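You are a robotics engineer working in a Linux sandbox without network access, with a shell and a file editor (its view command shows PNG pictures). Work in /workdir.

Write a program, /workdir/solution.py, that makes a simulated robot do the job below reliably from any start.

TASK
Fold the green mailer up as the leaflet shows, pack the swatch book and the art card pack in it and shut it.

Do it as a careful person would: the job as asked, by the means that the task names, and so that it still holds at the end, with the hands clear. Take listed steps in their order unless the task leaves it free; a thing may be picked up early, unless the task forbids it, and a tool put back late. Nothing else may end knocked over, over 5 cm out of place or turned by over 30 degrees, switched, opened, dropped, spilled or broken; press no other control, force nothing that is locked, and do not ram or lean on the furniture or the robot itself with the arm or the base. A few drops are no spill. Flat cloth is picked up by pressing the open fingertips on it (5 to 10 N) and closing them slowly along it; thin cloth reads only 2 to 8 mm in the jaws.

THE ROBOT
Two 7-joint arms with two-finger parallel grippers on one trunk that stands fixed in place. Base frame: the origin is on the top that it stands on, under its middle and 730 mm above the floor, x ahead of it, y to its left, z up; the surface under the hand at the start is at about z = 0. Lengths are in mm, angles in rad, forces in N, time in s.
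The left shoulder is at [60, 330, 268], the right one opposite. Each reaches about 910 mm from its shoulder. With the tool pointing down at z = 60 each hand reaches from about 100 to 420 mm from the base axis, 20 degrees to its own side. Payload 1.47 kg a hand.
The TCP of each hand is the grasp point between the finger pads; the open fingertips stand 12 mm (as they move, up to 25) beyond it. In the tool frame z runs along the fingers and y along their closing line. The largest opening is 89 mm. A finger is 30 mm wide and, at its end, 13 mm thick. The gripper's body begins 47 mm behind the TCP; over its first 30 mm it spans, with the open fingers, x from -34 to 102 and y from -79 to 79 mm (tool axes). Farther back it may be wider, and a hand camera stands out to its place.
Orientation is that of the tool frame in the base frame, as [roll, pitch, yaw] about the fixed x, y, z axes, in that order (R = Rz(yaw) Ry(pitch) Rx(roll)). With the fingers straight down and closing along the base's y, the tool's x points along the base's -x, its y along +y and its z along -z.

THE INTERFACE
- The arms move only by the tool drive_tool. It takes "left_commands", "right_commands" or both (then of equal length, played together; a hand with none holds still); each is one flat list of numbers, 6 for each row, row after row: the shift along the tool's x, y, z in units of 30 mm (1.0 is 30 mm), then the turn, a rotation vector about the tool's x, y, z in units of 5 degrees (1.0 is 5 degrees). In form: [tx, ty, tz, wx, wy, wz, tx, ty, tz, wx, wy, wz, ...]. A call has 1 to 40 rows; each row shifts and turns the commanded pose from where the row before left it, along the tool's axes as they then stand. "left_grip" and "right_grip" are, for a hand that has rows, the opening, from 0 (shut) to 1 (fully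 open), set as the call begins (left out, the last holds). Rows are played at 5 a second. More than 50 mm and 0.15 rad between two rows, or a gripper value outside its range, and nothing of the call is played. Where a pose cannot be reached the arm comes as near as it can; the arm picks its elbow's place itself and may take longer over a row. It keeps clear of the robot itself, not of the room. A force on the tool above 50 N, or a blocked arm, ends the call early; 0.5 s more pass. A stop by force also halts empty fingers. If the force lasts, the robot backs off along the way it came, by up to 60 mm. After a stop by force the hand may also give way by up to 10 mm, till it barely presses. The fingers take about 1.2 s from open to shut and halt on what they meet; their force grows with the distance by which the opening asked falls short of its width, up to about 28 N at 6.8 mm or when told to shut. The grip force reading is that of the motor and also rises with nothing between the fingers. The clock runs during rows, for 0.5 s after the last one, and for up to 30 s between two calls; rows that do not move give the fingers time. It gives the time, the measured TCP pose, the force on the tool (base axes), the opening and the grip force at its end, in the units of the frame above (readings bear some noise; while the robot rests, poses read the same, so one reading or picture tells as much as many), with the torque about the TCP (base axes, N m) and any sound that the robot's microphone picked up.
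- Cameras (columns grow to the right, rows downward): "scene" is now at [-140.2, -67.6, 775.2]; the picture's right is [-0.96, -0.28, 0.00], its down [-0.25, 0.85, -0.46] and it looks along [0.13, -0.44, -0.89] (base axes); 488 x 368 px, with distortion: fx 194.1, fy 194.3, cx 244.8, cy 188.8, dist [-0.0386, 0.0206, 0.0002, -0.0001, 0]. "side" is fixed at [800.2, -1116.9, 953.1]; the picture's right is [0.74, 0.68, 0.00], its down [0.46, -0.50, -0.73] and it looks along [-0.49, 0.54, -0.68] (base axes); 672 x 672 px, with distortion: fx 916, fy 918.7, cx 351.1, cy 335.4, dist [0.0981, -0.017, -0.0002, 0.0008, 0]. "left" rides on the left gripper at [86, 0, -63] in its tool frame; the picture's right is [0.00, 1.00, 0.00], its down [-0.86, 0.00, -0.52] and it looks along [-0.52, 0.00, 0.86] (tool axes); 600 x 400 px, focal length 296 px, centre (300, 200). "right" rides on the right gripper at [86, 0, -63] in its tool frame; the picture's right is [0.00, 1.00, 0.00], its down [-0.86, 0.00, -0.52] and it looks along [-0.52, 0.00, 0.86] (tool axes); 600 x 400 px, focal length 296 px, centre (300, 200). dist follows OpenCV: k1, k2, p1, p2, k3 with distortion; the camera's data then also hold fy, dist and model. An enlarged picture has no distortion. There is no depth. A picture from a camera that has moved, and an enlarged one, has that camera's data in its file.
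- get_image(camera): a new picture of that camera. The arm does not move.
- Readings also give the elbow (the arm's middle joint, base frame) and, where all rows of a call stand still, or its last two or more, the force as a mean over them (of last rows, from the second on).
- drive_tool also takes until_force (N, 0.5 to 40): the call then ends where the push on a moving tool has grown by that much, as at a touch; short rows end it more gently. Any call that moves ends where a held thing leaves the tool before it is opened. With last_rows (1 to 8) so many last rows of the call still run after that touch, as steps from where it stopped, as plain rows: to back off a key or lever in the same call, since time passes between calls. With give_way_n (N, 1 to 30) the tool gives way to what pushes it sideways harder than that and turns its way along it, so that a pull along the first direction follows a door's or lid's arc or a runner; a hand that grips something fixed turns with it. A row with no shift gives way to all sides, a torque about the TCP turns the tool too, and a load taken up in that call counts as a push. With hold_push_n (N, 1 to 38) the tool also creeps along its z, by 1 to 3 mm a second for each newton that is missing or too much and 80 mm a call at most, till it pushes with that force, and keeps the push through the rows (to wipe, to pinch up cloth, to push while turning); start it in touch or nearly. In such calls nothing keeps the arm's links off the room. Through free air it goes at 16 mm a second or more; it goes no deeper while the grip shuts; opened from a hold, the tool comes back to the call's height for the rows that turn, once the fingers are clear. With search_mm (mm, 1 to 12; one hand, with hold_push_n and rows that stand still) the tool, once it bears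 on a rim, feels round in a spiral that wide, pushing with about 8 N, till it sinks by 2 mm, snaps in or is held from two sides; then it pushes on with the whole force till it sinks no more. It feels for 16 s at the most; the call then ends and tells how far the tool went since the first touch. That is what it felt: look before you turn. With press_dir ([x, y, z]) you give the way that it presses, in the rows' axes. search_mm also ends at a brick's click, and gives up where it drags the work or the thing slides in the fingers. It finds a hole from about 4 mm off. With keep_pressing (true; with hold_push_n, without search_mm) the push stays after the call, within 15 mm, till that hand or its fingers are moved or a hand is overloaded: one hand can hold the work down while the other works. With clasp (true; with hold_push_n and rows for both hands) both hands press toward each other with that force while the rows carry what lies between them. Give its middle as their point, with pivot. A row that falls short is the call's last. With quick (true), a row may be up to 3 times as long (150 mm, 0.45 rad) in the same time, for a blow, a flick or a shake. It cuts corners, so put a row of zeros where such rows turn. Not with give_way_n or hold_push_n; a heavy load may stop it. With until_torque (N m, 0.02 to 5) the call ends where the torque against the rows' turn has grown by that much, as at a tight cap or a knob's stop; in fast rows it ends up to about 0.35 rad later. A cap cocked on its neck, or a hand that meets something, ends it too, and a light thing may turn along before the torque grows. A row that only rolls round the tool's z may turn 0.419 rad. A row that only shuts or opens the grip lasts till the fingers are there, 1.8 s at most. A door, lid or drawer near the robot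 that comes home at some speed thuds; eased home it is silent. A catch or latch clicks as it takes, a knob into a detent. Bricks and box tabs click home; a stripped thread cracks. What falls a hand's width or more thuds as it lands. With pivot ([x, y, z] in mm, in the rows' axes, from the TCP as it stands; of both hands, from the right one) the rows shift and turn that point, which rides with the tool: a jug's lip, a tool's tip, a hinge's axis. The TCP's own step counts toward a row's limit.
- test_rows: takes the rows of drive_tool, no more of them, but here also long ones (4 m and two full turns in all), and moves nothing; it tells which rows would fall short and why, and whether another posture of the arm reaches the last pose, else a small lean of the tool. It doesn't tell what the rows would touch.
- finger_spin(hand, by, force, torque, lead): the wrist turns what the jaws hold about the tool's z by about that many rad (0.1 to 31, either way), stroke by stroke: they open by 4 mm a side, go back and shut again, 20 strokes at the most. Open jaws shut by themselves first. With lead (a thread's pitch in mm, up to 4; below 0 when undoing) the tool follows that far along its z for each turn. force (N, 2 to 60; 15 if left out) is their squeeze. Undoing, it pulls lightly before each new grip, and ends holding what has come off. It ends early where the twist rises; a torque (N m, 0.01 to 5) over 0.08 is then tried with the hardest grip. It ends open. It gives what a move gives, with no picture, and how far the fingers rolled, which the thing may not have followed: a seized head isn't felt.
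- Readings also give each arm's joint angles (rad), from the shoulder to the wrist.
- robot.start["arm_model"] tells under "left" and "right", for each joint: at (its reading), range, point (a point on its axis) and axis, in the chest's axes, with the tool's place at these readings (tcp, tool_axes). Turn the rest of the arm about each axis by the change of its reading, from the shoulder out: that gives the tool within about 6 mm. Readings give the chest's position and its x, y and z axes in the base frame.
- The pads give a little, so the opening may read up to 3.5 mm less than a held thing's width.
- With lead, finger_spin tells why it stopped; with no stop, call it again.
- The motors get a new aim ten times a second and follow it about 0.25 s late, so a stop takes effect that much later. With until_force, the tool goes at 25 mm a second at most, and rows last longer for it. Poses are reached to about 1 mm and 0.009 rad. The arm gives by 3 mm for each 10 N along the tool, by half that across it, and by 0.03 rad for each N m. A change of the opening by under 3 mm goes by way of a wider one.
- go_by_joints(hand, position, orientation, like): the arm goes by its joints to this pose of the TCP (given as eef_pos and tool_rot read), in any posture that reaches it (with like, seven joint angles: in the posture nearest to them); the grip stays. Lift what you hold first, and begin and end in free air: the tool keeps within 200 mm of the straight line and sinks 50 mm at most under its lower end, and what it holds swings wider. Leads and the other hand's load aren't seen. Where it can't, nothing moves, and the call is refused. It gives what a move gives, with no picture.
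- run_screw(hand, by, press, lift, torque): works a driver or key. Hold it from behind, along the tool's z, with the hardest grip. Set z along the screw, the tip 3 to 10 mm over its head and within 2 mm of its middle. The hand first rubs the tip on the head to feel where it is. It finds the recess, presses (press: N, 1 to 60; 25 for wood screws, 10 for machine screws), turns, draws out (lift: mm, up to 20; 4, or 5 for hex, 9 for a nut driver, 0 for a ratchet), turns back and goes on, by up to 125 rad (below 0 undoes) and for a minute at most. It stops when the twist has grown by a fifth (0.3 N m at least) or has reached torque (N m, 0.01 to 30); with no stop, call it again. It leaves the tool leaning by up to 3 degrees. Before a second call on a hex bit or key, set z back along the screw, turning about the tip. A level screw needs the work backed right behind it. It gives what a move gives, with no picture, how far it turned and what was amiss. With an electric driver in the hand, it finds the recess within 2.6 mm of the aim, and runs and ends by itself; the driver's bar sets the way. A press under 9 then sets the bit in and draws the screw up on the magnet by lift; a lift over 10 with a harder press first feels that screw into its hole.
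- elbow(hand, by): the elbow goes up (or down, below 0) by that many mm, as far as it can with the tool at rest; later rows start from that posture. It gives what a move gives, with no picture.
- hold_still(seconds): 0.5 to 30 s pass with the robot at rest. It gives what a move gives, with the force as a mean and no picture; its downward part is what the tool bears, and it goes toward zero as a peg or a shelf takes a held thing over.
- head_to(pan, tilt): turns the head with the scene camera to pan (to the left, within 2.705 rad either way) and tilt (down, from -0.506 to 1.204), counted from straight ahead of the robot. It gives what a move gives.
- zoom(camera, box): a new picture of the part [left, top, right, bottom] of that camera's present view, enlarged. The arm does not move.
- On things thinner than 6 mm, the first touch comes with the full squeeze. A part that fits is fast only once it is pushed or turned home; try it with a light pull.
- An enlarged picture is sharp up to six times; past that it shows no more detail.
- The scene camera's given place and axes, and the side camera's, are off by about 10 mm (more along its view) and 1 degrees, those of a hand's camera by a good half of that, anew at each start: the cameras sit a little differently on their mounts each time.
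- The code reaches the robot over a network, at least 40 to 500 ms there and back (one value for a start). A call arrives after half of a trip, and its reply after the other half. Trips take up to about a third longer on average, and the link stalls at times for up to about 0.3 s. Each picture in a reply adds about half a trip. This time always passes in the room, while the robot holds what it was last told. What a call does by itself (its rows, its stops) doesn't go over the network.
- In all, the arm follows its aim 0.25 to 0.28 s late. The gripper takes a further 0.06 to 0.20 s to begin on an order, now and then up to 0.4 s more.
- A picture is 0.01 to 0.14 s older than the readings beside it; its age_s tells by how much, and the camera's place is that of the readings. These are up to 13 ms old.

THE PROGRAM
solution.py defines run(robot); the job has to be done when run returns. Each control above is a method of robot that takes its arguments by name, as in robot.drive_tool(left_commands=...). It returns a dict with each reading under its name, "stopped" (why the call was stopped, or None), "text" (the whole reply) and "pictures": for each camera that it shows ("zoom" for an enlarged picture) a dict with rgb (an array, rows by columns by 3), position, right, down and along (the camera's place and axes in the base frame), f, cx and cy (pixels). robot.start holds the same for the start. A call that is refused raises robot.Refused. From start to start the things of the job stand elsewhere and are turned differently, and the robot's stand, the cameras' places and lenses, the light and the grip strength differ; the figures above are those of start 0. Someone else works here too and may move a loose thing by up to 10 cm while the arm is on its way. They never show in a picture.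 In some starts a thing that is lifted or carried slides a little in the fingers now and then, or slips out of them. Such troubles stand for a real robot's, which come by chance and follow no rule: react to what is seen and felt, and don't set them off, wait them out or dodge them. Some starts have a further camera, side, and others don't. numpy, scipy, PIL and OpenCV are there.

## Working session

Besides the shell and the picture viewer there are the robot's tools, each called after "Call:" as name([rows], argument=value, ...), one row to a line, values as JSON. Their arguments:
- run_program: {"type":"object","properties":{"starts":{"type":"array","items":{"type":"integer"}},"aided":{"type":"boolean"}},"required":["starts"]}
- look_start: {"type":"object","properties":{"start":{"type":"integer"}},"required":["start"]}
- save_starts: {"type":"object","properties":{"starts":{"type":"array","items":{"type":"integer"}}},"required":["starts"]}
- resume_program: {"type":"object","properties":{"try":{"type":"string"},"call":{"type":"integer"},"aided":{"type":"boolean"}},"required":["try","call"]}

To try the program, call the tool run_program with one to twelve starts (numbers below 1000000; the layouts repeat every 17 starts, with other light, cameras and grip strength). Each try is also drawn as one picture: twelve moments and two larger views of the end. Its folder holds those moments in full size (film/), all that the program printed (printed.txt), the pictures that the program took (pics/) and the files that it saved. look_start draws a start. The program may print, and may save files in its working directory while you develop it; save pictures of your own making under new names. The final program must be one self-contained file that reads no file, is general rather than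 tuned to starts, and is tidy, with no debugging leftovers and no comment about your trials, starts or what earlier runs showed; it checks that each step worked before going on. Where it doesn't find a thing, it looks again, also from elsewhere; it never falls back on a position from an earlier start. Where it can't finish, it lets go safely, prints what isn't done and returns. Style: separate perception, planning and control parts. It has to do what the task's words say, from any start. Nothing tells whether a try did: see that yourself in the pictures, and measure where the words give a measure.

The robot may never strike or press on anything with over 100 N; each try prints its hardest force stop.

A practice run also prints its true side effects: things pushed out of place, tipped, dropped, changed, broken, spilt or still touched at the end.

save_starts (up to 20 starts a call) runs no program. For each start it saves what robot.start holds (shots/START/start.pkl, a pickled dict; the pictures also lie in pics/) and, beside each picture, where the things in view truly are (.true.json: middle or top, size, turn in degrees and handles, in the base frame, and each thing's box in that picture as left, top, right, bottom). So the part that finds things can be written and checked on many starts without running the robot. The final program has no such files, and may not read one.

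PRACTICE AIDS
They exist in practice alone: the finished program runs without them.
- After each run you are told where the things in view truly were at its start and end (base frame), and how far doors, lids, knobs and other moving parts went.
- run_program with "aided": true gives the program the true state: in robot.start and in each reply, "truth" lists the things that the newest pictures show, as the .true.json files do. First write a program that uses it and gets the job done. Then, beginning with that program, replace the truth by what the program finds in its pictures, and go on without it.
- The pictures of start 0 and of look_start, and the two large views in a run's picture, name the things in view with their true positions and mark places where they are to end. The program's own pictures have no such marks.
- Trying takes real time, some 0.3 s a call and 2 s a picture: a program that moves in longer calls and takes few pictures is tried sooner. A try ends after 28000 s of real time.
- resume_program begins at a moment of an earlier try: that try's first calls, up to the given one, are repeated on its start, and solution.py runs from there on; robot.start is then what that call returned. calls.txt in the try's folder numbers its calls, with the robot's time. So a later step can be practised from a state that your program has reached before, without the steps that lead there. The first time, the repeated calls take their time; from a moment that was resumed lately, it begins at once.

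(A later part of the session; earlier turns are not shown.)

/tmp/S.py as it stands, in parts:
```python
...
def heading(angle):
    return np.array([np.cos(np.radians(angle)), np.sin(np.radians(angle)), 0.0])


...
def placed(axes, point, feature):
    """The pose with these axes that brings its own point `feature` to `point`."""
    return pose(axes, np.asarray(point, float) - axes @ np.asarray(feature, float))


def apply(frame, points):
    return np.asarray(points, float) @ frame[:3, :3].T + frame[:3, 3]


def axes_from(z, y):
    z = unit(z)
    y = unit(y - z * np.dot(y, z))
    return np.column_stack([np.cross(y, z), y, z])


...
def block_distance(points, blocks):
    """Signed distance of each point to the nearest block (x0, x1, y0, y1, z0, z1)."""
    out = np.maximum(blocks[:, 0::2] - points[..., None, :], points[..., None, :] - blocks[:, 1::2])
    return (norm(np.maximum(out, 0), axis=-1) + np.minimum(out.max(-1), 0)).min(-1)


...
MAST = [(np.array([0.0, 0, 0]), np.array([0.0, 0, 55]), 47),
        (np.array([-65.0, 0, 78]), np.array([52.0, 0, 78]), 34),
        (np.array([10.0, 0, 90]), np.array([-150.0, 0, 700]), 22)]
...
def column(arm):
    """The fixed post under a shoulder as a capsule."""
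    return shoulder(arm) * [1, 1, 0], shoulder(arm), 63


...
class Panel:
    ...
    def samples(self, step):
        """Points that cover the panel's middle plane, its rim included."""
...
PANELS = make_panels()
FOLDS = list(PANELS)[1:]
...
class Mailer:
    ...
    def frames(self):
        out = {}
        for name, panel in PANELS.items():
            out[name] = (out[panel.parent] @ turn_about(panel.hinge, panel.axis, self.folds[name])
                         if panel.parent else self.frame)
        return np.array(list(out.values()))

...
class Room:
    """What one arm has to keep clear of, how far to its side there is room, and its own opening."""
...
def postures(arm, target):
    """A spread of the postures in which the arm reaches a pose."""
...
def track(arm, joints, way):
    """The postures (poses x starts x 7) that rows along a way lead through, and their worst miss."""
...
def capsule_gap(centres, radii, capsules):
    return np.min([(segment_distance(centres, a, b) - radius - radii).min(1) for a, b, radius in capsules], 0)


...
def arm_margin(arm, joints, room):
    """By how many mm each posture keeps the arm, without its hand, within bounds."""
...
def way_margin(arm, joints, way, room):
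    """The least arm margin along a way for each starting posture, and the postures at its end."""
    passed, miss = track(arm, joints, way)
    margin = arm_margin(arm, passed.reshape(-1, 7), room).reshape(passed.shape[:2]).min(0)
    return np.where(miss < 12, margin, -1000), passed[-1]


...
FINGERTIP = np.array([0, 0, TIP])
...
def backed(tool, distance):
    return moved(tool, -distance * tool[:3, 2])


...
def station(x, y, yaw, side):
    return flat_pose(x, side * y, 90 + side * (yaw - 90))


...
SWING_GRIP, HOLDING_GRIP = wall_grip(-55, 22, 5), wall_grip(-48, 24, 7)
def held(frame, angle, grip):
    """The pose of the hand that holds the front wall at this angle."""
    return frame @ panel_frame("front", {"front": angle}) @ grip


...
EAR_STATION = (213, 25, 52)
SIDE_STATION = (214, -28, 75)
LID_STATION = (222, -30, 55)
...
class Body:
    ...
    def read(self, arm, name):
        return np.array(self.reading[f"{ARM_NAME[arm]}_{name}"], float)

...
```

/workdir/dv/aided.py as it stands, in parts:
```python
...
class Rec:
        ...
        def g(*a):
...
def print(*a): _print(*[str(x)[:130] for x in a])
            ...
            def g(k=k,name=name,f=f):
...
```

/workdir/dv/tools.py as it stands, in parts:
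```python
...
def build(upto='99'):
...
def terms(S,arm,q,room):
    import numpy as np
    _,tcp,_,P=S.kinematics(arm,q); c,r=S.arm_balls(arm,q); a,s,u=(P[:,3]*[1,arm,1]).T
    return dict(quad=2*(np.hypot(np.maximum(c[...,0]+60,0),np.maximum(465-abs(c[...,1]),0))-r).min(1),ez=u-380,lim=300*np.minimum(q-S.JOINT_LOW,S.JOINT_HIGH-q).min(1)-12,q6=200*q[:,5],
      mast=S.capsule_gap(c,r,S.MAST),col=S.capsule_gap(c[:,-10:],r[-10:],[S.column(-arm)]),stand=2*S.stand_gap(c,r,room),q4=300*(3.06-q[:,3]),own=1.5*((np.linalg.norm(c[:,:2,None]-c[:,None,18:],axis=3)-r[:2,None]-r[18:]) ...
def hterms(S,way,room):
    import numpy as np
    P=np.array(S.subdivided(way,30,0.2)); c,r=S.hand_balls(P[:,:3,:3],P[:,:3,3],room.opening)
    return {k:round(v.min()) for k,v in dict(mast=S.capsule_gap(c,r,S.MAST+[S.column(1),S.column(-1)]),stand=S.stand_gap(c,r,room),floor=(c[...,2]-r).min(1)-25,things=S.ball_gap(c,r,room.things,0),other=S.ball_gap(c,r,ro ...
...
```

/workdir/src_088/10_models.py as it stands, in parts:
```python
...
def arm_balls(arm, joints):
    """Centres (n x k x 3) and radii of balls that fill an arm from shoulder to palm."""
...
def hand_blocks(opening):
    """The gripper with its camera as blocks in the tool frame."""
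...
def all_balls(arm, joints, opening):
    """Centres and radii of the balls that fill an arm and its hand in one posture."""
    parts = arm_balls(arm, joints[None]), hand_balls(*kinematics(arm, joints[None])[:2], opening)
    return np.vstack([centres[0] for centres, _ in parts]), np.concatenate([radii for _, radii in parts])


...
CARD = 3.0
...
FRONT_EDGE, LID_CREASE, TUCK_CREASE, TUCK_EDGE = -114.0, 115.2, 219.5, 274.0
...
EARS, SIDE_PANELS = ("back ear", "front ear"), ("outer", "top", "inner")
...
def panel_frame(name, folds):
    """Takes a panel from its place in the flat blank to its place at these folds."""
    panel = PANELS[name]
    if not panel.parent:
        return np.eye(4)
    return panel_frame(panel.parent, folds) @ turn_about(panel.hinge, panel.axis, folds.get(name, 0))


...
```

```bash
cd /workdir; export OMP_NUM_THREADS=1 OPENBLAS_NUM_THREADS=1; sed -n 1,216p src/10_models.py | sed -n '1,110p'; cat > /tmp/b.py <<'E'
import sys; sys.path.insert(0,'/workdir/dv')
from tools import *
import numpy as np
S=build('59'); globals().update({k:v for k,v in vars(S).items() if not k.startswith('__')})
def strokes(h,x,y,lid=8):
    def gripping(back, lid, out=0):
        grip = placed(axes_from(-heading(h), -Z), (x, LID_CREASE + y, CARD / 2), FINGERTIP)
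        return panel_frame("lid", {"back": back, "lid": lid}) @ backed(grip, out)
    return [gripping(77,lid,55),gripping(77,lid),gripping(90,-26),gripping(89,-1),gripping(89,-1,55)]
for nm,st in (('ear',EAR_STATION),('side',SIDE_STATION),('lid',LID_STATION)):
  F=station(*st,1); H=held(F,88,HOLDING_GRIP); Q=postures(-1,H); m=arm_margin(-1,Q,BARE_ROOM); qh=Q[np.argmax(np.minimum(m,30)-2*abs(Q[:,2]))]
  c,r=all_balls(-1,qh,3); room=Room(c,r,np.array([-900*Z]),465,44)
  for h in (18,30,42,55,68):
    way=[F@t for t in strokes(h,102,58)]; E=postures(1,way[0])
    if not len(E): print(nm,h,'none'); continue
    m=way_margin(1,E,way,room)[0]; k=np.argmax(np.minimum(m,30)-2*abs(E[:,2])); P,_=track(1,E[k:k+1],way); t=terms(S,1,P[:,0],room); cc,rr=arm_balls(1,P[:,0])
    print(nm,h,round(m[k]),'q4',P[:,0,3].max().round(2),'wide',(abs(cc[...,1])+rr).max().round(),{a:round(v.min()) for a,v in t.items() if v.min()<45},hterms(S,way,room),E[k].round(1))
E
python3 /tmp/b.py
```

```text
# ======================================================================================
# Models: the robot
# ======================================================================================

ARM_NAME = {1: "left", -1: "right"}
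LINKS = np.array([[0, 0, 0], [0, 0, 0], [0, 0, 293], [52.5, 0, 0], [-77.5, 0, 342.5],
                  [0, 0, 0], [-76, 0, 97]], float)
FLANGE_TO_TCP = 149.8
JOINT_LOW = np.array([-3.054, -2.024, -3.054, -0.052, -3.054, -1.658, -3.054])
JOINT_HIGH = np.array([3.054, 2.059, 3.054, 3.159, 3.054, 3.106, 3.054])
FULL_OPENING = 89.0
HAND_CAMERA = np.array([86.0, 0, -63])
MAST = [(np.array([0.0, 0, 0]), np.array([0.0, 0, 55]), 47),
        (np.array([-65.0, 0, 78]), np.array([52.0, 0, 78]), 34),
        (np.array([10.0, 0, 90]), np.array([-150.0, 0, 700]), 22)]


def shoulder(arm):
    return np.array([60.0, 330.0 * arm, 268.0])


def column(arm):
    """The fixed post under a shoulder as a capsule."""
    return shoulder(arm) * [1, 1, 0], shoulder(arm), 63


def kinematics(arm, joints):
    """Tool axes, TCP, joint axes and joint points for a batch of postures (n x 7)."""
    n = len(joints)
    axes, point = np.tile(np.eye(3), (n, 1, 1)), np.tile(shoulder(arm), (n, 1))
    joint_axes, joint_points = np.empty((n, 7, 3)), np.empty((n, 7, 3))
    cos, sin = np.cos(joints)[..., None], np.sin(joints)[..., None]
    for i in range(7):
        point = point + axes @ LINKS[i]
        a, b, about, sign = (2, 0, 1, 1) if i % 2 else (0, 1, 2, -arm)
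        joint_axes[:, i], joint_points[:, i] = sign * axes[:, :, about], point
        u, v = axes[:, :, a].copy(), axes[:, :, b].copy()
        axes[:, :, a] = cos[:, i] * u + sign * sin[:, i] * v
        axes[:, :, b] = cos[:, i] * v - sign * sin[:, i] * u
    return axes * [-1, -1, 1], point + axes[:, :, 2] * FLANGE_TO_TCP, joint_axes, joint_points


def arm_balls(arm, joints):
    """Centres (n x k x 3) and radii of balls that fill an arm from shoulder to palm."""
    axes, tcp, joint_axes, points = kinematics(arm, joints)
    side, tool = -arm * joint_axes, axes[:, :, 2]
    forearm = points[:, 5] - 250 * side[:, 4]
    spine = [(points[:, 1], 0, 0), (points[:, 1] + 75 * side[:, 1], 54, 1),
             (points[:, 1] + 130 * side[:, 2], 58, 2), (points[:, 2] - 80 * side[:, 2], 55, 2),
             (points[:, 3] + 50 * side[:, 3], 52, 2), (points[:, 3] - 70 * side[:, 3], 50, 3),
             (forearm - 50 * side[:, 3], 50, 3), (forearm + 90 * side[:, 4], 48, 2),
             (points[:, 5] - 70 * side[:, 5] - 70 * side[:, 4], 40, 3), (points[:, 5] - 60 * side[:, 5], 42, 2),
             (points[:, 5] + 35 * side[:, 5], 48, 2), (points[:, 6] - 100 * tool, 46, 2), (tcp - 105 * tool, 48, 4)]
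    centres, radii = [], []
    for (a, _, _), (b, radius, count) in zip(spine, spine[1:]):
        centres += [a + k / count * (b - a) for k in range(1, count + 1)]
        radii += [radius] * count
    return np.stack(centres, 1), np.array(radii, float)


def tip_length(opening):
    """How far the fingertips stand beyond the TCP."""
    return np.sqrt(55 ** 2 - (opening / 2 - 8.985) ** 2) - 29.84


TIP = tip_length(0)


def hand_blocks(opening):
    """The gripper with its camera as blocks in the tool frame."""
    t, o = tip_length(opening), opening / 2
    blocks = [[-22, 28, -51, 51, -100, -47], [-31, 36, -52, 52, -165, -100], [-56, -30, -15, 15, -124, -80],
              [70, 108, -15, 15, -100, -50], [31, 80, -8, 8, -130, -85]]
    finger = [(16, o, o + 6.3, t - 40, t), (8, o, o + 13, t - 40, t - 8), (14, o, o + 16, t - 55, t - 40),
              (14, o + 4, o + 30, t - 68, t - 54), (7, 64, 85, -76, -44), (7, 50, 70, -90, -72)]
    for side, (x, y0, y1, z0, z1) in product((1, -1), finger):
        blocks.append([-x, x, *sorted((side * y0, side * y1)), z0, z1])
    return np.array(blocks, float)


def hand_balls(axes, tcp, opening):
    """Centres (n x k x 3) and radii of balls that fill the gripper at n poses."""
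    t, o = tip_length(opening), opening / 2
    balls = [(0, 0, -75, 42), (-40, 0, -100, 24), (55, 0, -105, 20), (89, 0, -75, 28)]
    for side in (1, -1):
        balls += [(0, side * (o + 3), t - 14, 15), (0, side * (o + 8), t - 45, 18), (0, side * 62, -62, 24)]
    balls = np.array(balls)
    return balls[:, :3] @ axes.transpose(0, 2, 1) + tcp[:, None], balls[:, 3]


def all_balls(arm, joints, opening):
    """Centres and radii of the balls that fill an arm and its hand in one posture."""
    parts = arm_balls(arm, joints[None]), hand_balls(*kinematics(arm, joints[None])[:2], opening)
    return np.vstack([centres[0] for centres, _ in parts]), np.concatenate([radii for _, radii in parts])


# ======================================================================================
# Models: the mailer and the things that go in it
# ======================================================================================
# The mailer's frame lies under the middle of its base: x along the long side, y toward
# the lid. Each panel is described where it lies in the flat blank.

CARD = 3.0
HALF_LENGTH, HALF_DEPTH = 88.3, 54.0
FRONT_EDGE, LID_CREASE, TUCK_CREASE, TUCK_EDGE = -114.0, 115.2, 219.5, 274.0
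EAR_CREASE, WING_CREASE, FLAP_EDGE = 84.8, 77.0, 217.4
BLANK_MIDDLE = np.array([0.0, 45, 0])
EARS, SIDE_PANELS = ("back ear", "front ear"), ("outer", "top", "inner")

# Each thing's frame lies under its middle, with x along its long side.
ear 18 -94 q4 2.74 wide 492.0 {'lim': -94, 'stand': -54} {} [-0.8  0.1  0.6  2.5  0.6  1.6 -2.9]
ear 30 -53 q4 2.9 wide 492.0 {'lim': -41, 'stand': -53} {} [ 0.4 -0.2 -0.6  2.6  0.6  1.5 -2.7]
ear 42 -8 q4 3.04 wide 448.0 {'quad': 34, 'lim': -8, 'stand': 34, 'q4': 6, 'own': 18} {} [-0.1 -0.4  0.   2.7  0.6  1.5 -2.6]
ear 55 -26 q4 3.14 wide 447.0 {'ez': 24, 'lim': -5, 'mast': 32, 'stand': 36, 'q4': -23, 'own': -32} {} [ 2.3  1.  -2.4  2.7  0.9  1.8 -2.8]
ear 68 -1000 q4 3.34 wide 545.0 {'quad': -100, 'ez': -60, 'lim': -68, 'stand': -159, 'q4': -85, 'own': -56} {} [ 0.3 -0.9  0.   2.9  0.4  1.2 -2.1]
side 18 none
side 30 none
side 42 none
side 55 none
side 68 none
lid 18 -85 q4 2.79 wide 499.0 {'lim': -85, 'stand': -69, 'own': -14} {} [-1.1  0.1  1.   2.6  0.8  1.5 -2.8]
lid 30 -36 q4 2.94 wide 477.0 {'lim': -36, 'stand': -24, 'q4': 36, 'own': 44} {} [ 0.3 -0.2 -0.3  2.7  0.8  1.4 -2.7]
lid 42 -12 q4 3.07 wide 463.0 {'quad': 6, 'lim': 15, 'stand': 3, 'q4': -2, 'own': -16} {} [ 0.  -0.5  0.1  2.8  0.8  1.4 -2.5]
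lid 55 -28 q4 3.15 wide 456.0 {'ez': 3, 'lim': -10, 'stand': 18, 'q4': -28, 'own': -34} {} [ 2.5  1.  -2.4  2.8  1.1  1.7 -2.6]
lid 68 -1000 q4 3.28 wide 591.0 {'quad': -107, 'lim': -48, 'stand': -251, 'q4': -66, 'own': -43} {} [ 0.5 -0.8  0.1  2.8  0.5  1.1 -1.9]
```

```bash
cd /workdir; export OMP_NUM_THREADS=1 OPENBLAS_NUM_THREADS=1; grep -h -E "== s(6|7|8) " runs/088_start30/log.txt | cut -c1-140; sed -n '/== s6 /,/== s8 /p' runs/088_start30/log.txt | grep -e "-- e" ; cat > /tmp/b.py <<'E'
import sys; sys.path.insert(0,'/workdir/dv')
from tools import *
import numpy as np
S=build('59'); globals().update({k:v for k,v in vars(S).items() if not k.startswith('__')})
def strokes(h,x,y,flip,lid=8):
    def gripping(back, lid, out=0):
        grip = placed(axes_from(-heading(h), -flip*Z), (x, LID_CREASE + y, CARD / 2), FINGERTIP)
        return panel_frame("lid", {"back": back, "lid": lid}) @ backed(grip, out)
    return [gripping(77,lid,55),gripping(77,lid),gripping(90,-24),gripping(89,-1),gripping(89,-1,55)]
def one(st):
  F=station(*st,1); out=[]
  m=Mailer(F,{**dict.fromkeys(FOLDS,0.),'front':88,'back':80,'back ear left':90,'front ear left':90})
  pts=np.vstack([apply(f,PANELS[n].samples(10)) for n,f in zip(PANELS,m.frames())])
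  leaf=(365+.73*pts[:,2]-pts[:,0]).min(); mast=capsule_gap(pts[None],0,MAST+[column(1),column(-1)])[0]
  if leaf<-12 or mast<15: return []
  H=held(F,88,HOLDING_GRIP); Q=postures(-1,H); m=arm_margin(-1,Q,BARE_ROOM); qh=Q[np.argmax(np.minimum(m,30)-2*abs(Q[:,2]))]; hm=m.max()
  c,r=all_balls(-1,qh,3); room=Room(c,r,np.array([-900*Z]),465,44)
  for h in (25,42,60,75):
   for flip in(1,-1):
    way=[F@t for t in strokes(h,102,58,flip)]; E=postures(1,way[0])
    if not len(E): continue
    m=way_margin(1,E,way,room)[0]; k=np.argmax(np.minimum(m,30)-2*abs(E[:,2])); P,_=track(1,E[k:k+1],way); t=terms(S,1,P[:,0],room); cc,rr=arm_balls(1,P[:,0])
    if m[k]>15: out.append((m[k],f"{st} leaf{leaf:.0f} mast{mast:.0f} hold{hm:.0f} h{h} f{flip} m{m[k]:.0f} q4 {P[:,0,3].max():.2f} wide {(abs(cc[...,1])+rr).max():.0f} {({a:round(v.min()) for a,v in t.items() if v.min()<35})} {hterms(S,way,room)} {E[k].round(1)}"))
  return out
from multiprocessing import Pool
with Pool(2) as P: R=sum(P.map(one,list(product((213,230,250),(25,-28,-70),(52,65,75,90)))),[])
for m,t in sorted(R,reverse=True)[:22]: print(t)
E
python3 /tmp/b.py
```

```text
== s6 @190 stand the long walls u F33 (261,-119,90) fr71 ba90 ber-34 
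== s7 @227 fold the left ears in F4 (215,27,52) fr88 ba79 ber-26 fel90 bel91 
== s8 @252 raise the left side fl F2 (214,-27,75) fr88 ba88 ber-26 fel90 bel91 ol38 
-- e27 confirm  -1.0,-0.6,-0.4   3s
-- e28 observe  s0.88 2.2,-1.2,-0.3   5s
-- e29 observe  s0.90 -0.4,-0.8,-0.0 ber-26-7  5s
-- e30 observe  s0.96 -0.7,-0.9,-0.1 ber-26-7  4s
-- e31 observe  s0.98 -0.8,-0.5,-0.1   4s
-- e32 observe  s0.97 -0.6,-0.5,-0.1   4smultiprocessing.pool.RemoteTraceback: 
"""
Traceback (most recent call last):
  File "/tmp/b.py", line 16, in one
    H=held(F,88,HOLDING_GRIP); Q=postures(-1,H); m=arm_margin(-1,Q,BARE_ROOM); qh=Q[np.argmax(np.minimum(m,30)-2*abs(Q[:,2]))]; hm=m.max()
                                                                                    ~~~~~~~~~^^^^^^^^^^^^^^^^^^^^^^^^^^^^^^^^
ValueError: attempt to get argmax of an empty sequence
"""

The above exception was the direct cause of the following exception:

Traceback (most recent call last):
  File "/tmp/b.py", line 26, in <module>
    with Pool(2) as P: R=sum(P.map(one,list(product((213,230,250),(25,-28,-70),(52,65,75,90)))),[])
                             ~~~~~^^^^^^^^^^^^^^^^^^^^^^^^^^^^^^^^^^^^^^^^^^^^^^^^^^^^^^^^^^^^^
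ValueError: attempt to get argmax of an empty sequence
```

```bash
cd /workdir; export OMP_NUM_THREADS=1 OPENBLAS_NUM_THREADS=1; python3 - <<'E'
s=open('/tmp/b.py').read()
s=s.replace("Q=postures(-1,H); m=","Q=postures(-1,H)\n  if not len(Q): return []\n  m=")
open('/tmp/b.py','w').write(s)
E
python3 /tmp/b.py
```

```text
(no output)
```

```bash
cd /workdir; export OMP_NUM_THREADS=1 OPENBLAS_NUM_THREADS=1; python3 - <<'E'
s=open('/tmp/b.py').read()
s=s.replace("if m[k]>15","if m[k]>-15").replace("if leaf<-12 or mast<15: return []","if leaf<-25 or mast<5: return [(-99,f'{st} {leaf:.0f} {mast:.0f}')]")
open('/tmp/b.py','w').write(s)
E
python3 /tmp/b.py
```

```text
(213, 25, 52) leaf-17 mast10 hold56 h25 f-1 m44 q4 2.73 wide 439 {} {'floor': 27} [ 1.4  1.  -1.6  2.5  1.   2.3 -0.2]
(250, -28, 65) leaf-19 mast76 hold62 h25 f-1 m35 q4 2.94 wide 417 {} {'floor': 27} [ 1.6  1.  -1.8  2.7  1.2  2.3  0. ]
(213, 25, 52) leaf-17 mast10 hold56 h42 f-1 m32 q4 2.95 wide 420 {'mast': 32, 'q4': 33} {} [ 1.9  0.9 -2.1  2.7  1.   2.   0.1]
(250, -70, 65) leaf-19 mast39 hold30 h25 f-1 m32 q4 2.95 wide 430 {'q4': 32} {'floor': 27} [ 2.   0.5 -2.   2.8  1.3  1.8  0.3]
(230, -28, 65) leaf1 mast68 hold49 h25 f-1 m14 q4 3.01 wide 417 {'lim': 32, 'mast': 22, 'q4': 14, 'own': 24} {'floor': 27} [ 1.7  1.  -1.8  2.8  1.2  2.3  0. ]
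(230, -70, 65) leaf1 mast30 hold22 h25 f-1 m11 q4 3.02 wide 437 {'lim': 29, 'q4': 11, 'own': 19} {'floor': 27} [ 2.1  0.6 -2.1  2.8  1.3  1.8  0.3]
(213, 25, 52) leaf-17 mast10 hold56 h42 f1 m4 q4 3.02 wide 448 {'quad': 34, 'lim': 4, 'stand': 34, 'q4': 12, 'own': 24} {} [-0.1 -0.4  0.   2.7  0.6  1.5 -2.6]
(213, -28, 65) leaf18 mast55 hold19 h25 f-1 m-4 q4 3.07 wide 417 {'ez': 31, 'lim': 13, 'mast': 5, 'q4': -4, 'own': 1} {'floor': 27} [ 1.7  1.  -1.9  2.8  1.2  2.3  0. ]
(250, -70, 65) leaf-19 mast39 hold30 h42 f1 m-9 q4 3.09 wide 458 {'lim': 6, 'stand': 14, 'q4': -9, 'own': -11} {} [ 2.7  0.7 -2.5  2.8  1.2  1.5 -2.5]
(250, 25, 65) leaf-19 mast66 hold71 h25 f-1 m-10 q4 2.88 wide 470 {'stand': -10} {'floor': 27} [ 1.4  1.  -1.7  2.6  1.1  2.3 -0.2]
(230, 25, 65) leaf1 mast48 hold70 h25 f-1 m-10 q4 2.94 wide 470 {'stand': -10} {'floor': 27} [ 1.4  1.  -1.8  2.7  1.   2.2 -0.2]
(213, 25, 65) leaf18 mast33 hold68 h25 f-1 m-10 q4 3.00 wide 470 {'stand': -10, 'q4': 19, 'own': 34} {'floor': 27} [ 1.5  1.  -1.8  2.8  1.   2.2 -0.2]
(250, -70, 65) leaf-19 mast39 hold30 h42 f-1 m-10 q4 3.09 wide 456 {'lim': 7, 'stand': 18, 'q4': -10, 'own': -8} {} [ 2.6  0.8 -2.4  2.8  1.2  1.6  0.6]
(250, 25, 65) leaf-19 mast66 hold71 h42 f-1 m-12 q4 3.10 wide 426 {'ez': 26, 'lim': 6, 'mast': -6, 'q4': -12, 'own': -14} {} [ 1.9  1.  -2.2  2.8  1.   2.1  0.2]
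(250, 25, 52) -54 41
(250, -70, 52) -54 44
(250, -28, 52) -54 70
(230, 25, 52) -34 24
(230, -70, 52) -34 32
(230, -28, 52) -34 55
```

```bash
cd /workdir; export OMP_NUM_THREADS=1 OPENBLAS_NUM_THREADS=1; sed -n 110,216p src/10_models.py; cat > /tmp/c.py <<'E'
import sys; sys.path.insert(0,'/workdir/dv')
from tools import *
import numpy as np
S=build('59'); globals().update({k:v for k,v in vars(S).items() if not k.startswith('__')})
def strokes(h,x,y,flip,lid=8):
    def gripping(back, lid, out=0):
        grip = placed(axes_from(-heading(h), -flip*Z), (x, LID_CREASE + y, CARD / 2), FINGERTIP)
        return panel_frame("lid", {"back": back, "lid": lid}) @ backed(grip, out)
    return [gripping(77,lid,55),gripping(77,lid),gripping(90,-28),gripping(89,-1),gripping(89,-1,55)]
F=station(*EAR_STATION,1); H=held(F,88,HOLDING_GRIP); Q=postures(-1,H); m=arm_margin(-1,Q,BARE_ROOM); qh=Q[np.argmax(np.minimum(m,30)-2*abs(Q[:,2]))]
c,r=all_balls(-1,qh,3); room=Room(c,r,np.array([-900*Z]),465,44)
for h in (20,25,30,35):
  for y in (50,58):
    W=strokes(h,102,y,-1); way=[F@t for t in W]; E=postures(1,way[0]); g=[]
    for o in (0,42,52):
        M=Mailer(np.eye(4),{**dict.fromkeys(FOLDS,0.),'outer left':o,'top left':o and 35,'inner left':o and 60}); M2=Mailer(np.eye(4),{**dict.fromkeys(FOLDS,0.),'outer left':o})
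        pts=np.vstack([apply(f,PANELS[n].samples(4)) for m_ in(M,M2) for n,f in zip(PANELS,m_.frames()) if n.split()[0] in SIDE_PANELS])
        g.append(round(min(block_distance(apply(inv(t),pts),hand_blocks(44)).min() for t in W)))
    m=way_margin(1,E,way,room)[0]; k=np.argmax(np.minimum(m,30)-2*abs(E[:,2])); P,_=track(1,E[k:k+1],way); cc,rr=arm_balls(1,P[:,0])
    print(h,y,g,round(m[k]),P[:,0,3].max().round(2),(abs(cc[...,1])+rr).max().round(),hterms(S,way,room),E[k].round(1))
E
python3 /tmp/c.py
```

```text
# Each thing's frame lies under its middle, with x along its long side.
ITEMS = ("swatch book", "art card pack")
ITEM_SIZE = np.array([92.0, 53.0, 17.5])
ITEM_POINTS = np.array(list(product(np.linspace(-0.5, 0.5, 7), np.linspace(-0.5, 0.5, 4), (0, 1)))) * ITEM_SIZE


@dataclass
class Panel:
    parent: str
    hinge: np.ndarray
    axis: np.ndarray
    outline: np.ndarray

    def samples(self, step):
        """Points that cover the panel's middle plane, its rim included."""
        low, high = self.outline.min(0), self.outline.max(0)
        contour = self.outline.astype(np.float32)
        points = [p for p in product(np.arange(low[0], high[0], step), np.arange(low[1], high[1], step))
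                  if cv2.pointPolygonTest(contour, p, False) > 0]
        for a, b in zip(self.outline, np.roll(self.outline, -1, 0)):
            points += list(np.linspace(a, b, int(norm(b - a) / step) + 1, endpoint=False))
        return np.column_stack([points, np.full(len(points), CARD / 2)])


def sided(name, side):
    return f"{name} {ARM_NAME[side]}"


def make_panels():
    """The panels, parents first, with outlines that run counter-clockwise."""
    def panel(parent, hinge, axis, outline):
        outline = np.array(outline, float)
        if cv2.contourArea(outline.astype(np.float32), True) < 0:
            outline = outline[::-1]
        return Panel(parent, np.array([*hinge, CARD / 2]), axis, outline)

    def symmetric(half, flip):
        return half + [tuple(np.multiply(p, flip)) for p in half[::-1]]

    def across(*half):
        return symmetric(list(half), (-1, 1))

    panels = {
        "base": panel("", (0, 0), X, across((HALF_LENGTH, -HALF_DEPTH), (HALF_LENGTH, HALF_DEPTH))),
        "front": panel("base", (0, -HALF_DEPTH), -X, across(
            (EAR_CREASE, -HALF_DEPTH), (EAR_CREASE, FRONT_EDGE), (10, FRONT_EDGE), (8.5, -108.5), (3.5, -104.5))),
        "back": panel("base", (0, HALF_DEPTH), X, across((EAR_CREASE, HALF_DEPTH), (EAR_CREASE, LID_CREASE))),
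        "lid": panel("back", (0, LID_CREASE), X, across((WING_CREASE, LID_CREASE), (WING_CREASE, TUCK_CREASE))),
        "tuck": panel("lid", (0, TUCK_CREASE), X, across((72, TUCK_CREASE), (72, 255), (67, 267.5), (55, TUCK_EDGE))),
    }
    ear = [(EAR_CREASE, 56), (134.3, 56), (134.3, 97.5), (109.3, 110.8), (EAR_CREASE, 113)]
    wing = [(WING_CREASE, 117), (88, 119.5), (99, 126.5), (117, 145), (128.3, 163), (128.3, 194.3), (WING_CREASE, 212)]
    inner = [(156.1, 51.2), (215, 48.3)]
    for side in (1, -1):
        for name, parent, outline in (
                ("back ear", "back", ear),
                ("front ear", "front", [(x, -y) for x, y in ear]),
                ("wing", "lid", wing),
                ("outer", "base", symmetric([(HALF_LENGTH, 55), (149.3, 55)], (1, -1))),
                ("top", sided("outer", side), symmetric([(149.3, 51), (156.1, 51)], (1, -1))),
                ("inner", sided("top", side), symmetric(inner, (1, -1)))):
            panels[sided(name, side)] = panel(parent, (side * outline[0][0], 0), -side * Y,
                                              [(side * x, y) for x, y in outline])
    return panels


PANELS = make_panels()
FOLDS = list(PANELS)[1:]
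PANEL_POINTS = {name: panel.samples(12) for name, panel in PANELS.items()}
BLANK_POINTS = np.vstack([panel.samples(25) for panel in PANELS.values()])


def panel_frame(name, folds):
    """Takes a panel from its place in the flat blank to its place at these folds."""
    panel = PANELS[name]
    if not panel.parent:
        return np.eye(4)
    return panel_frame(panel.parent, folds) @ turn_about(panel.hinge, panel.axis, folds.get(name, 0))


@dataclass
class Mailer:
    frame: np.ndarray
    folds: dict = field(default_factory=lambda: dict.fromkeys(FOLDS, 0.0))

    @property
    def centre(self):
        return self.frame[:3, 3]

    @property
    def yaw(self):
        return bearing(self.frame[:3, 0])

    def folded(self, folds):
        return Mailer(self.frame, {**self.folds, **folds})

    def frames(self):
        out = {}
        for name, panel in PANELS.items():
            out[name] = (out[panel.parent] @ turn_about(panel.hinge, panel.axis, self.folds[name])
                         if panel.parent else self.frame)
        return np.array(list(out.values()))

    def points(self):
        return np.vstack([apply(frame, PANEL_POINTS[name]) for name, frame in zip(PANELS, self.frames())])


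20 50 [32, 16, 16] 28 2.67 446.0 {'floor': 8} [ 1.2  1.  -1.5  2.4  1.   2.3 -0.3]
20 58 [40, 13, 22] 28 2.68 446.0 {'floor': 16} [ 1.2  1.  -1.5  2.4  1.   2.3 -0.3]
25 50 [41, 17, 20] 35 2.78 447.0 {'floor': 19} [ 1.4  0.5 -1.6  2.5  0.9  1.9  0. ]
25 58 [49, 17, 27] 44 2.75 439.0 {'floor': 26} [ 1.4  1.  -1.6  2.5  1.   2.3 -0.2]
30 50 [51, 19, 26] 58 2.82 429.0 {'floor': 29} [ 1.5  0.9 -1.7  2.6  1.   2.2 -0.2]
30 58 [59, 22, 33] 58 2.82 430.0 {} [ 1.5  0.9 -1.8  2.5  1.   2.2 -0.1]
35 50 [62, 22, 29] 31 2.96 447.0 {} [-0.1 -0.2  0.   2.7  0.7  1.5  0.4]
35 58 [70, 28, 36] 29 2.96 446.0 {} [-0.2 -0.3  0.1  2.7  0.7  1.5  0.4]
```

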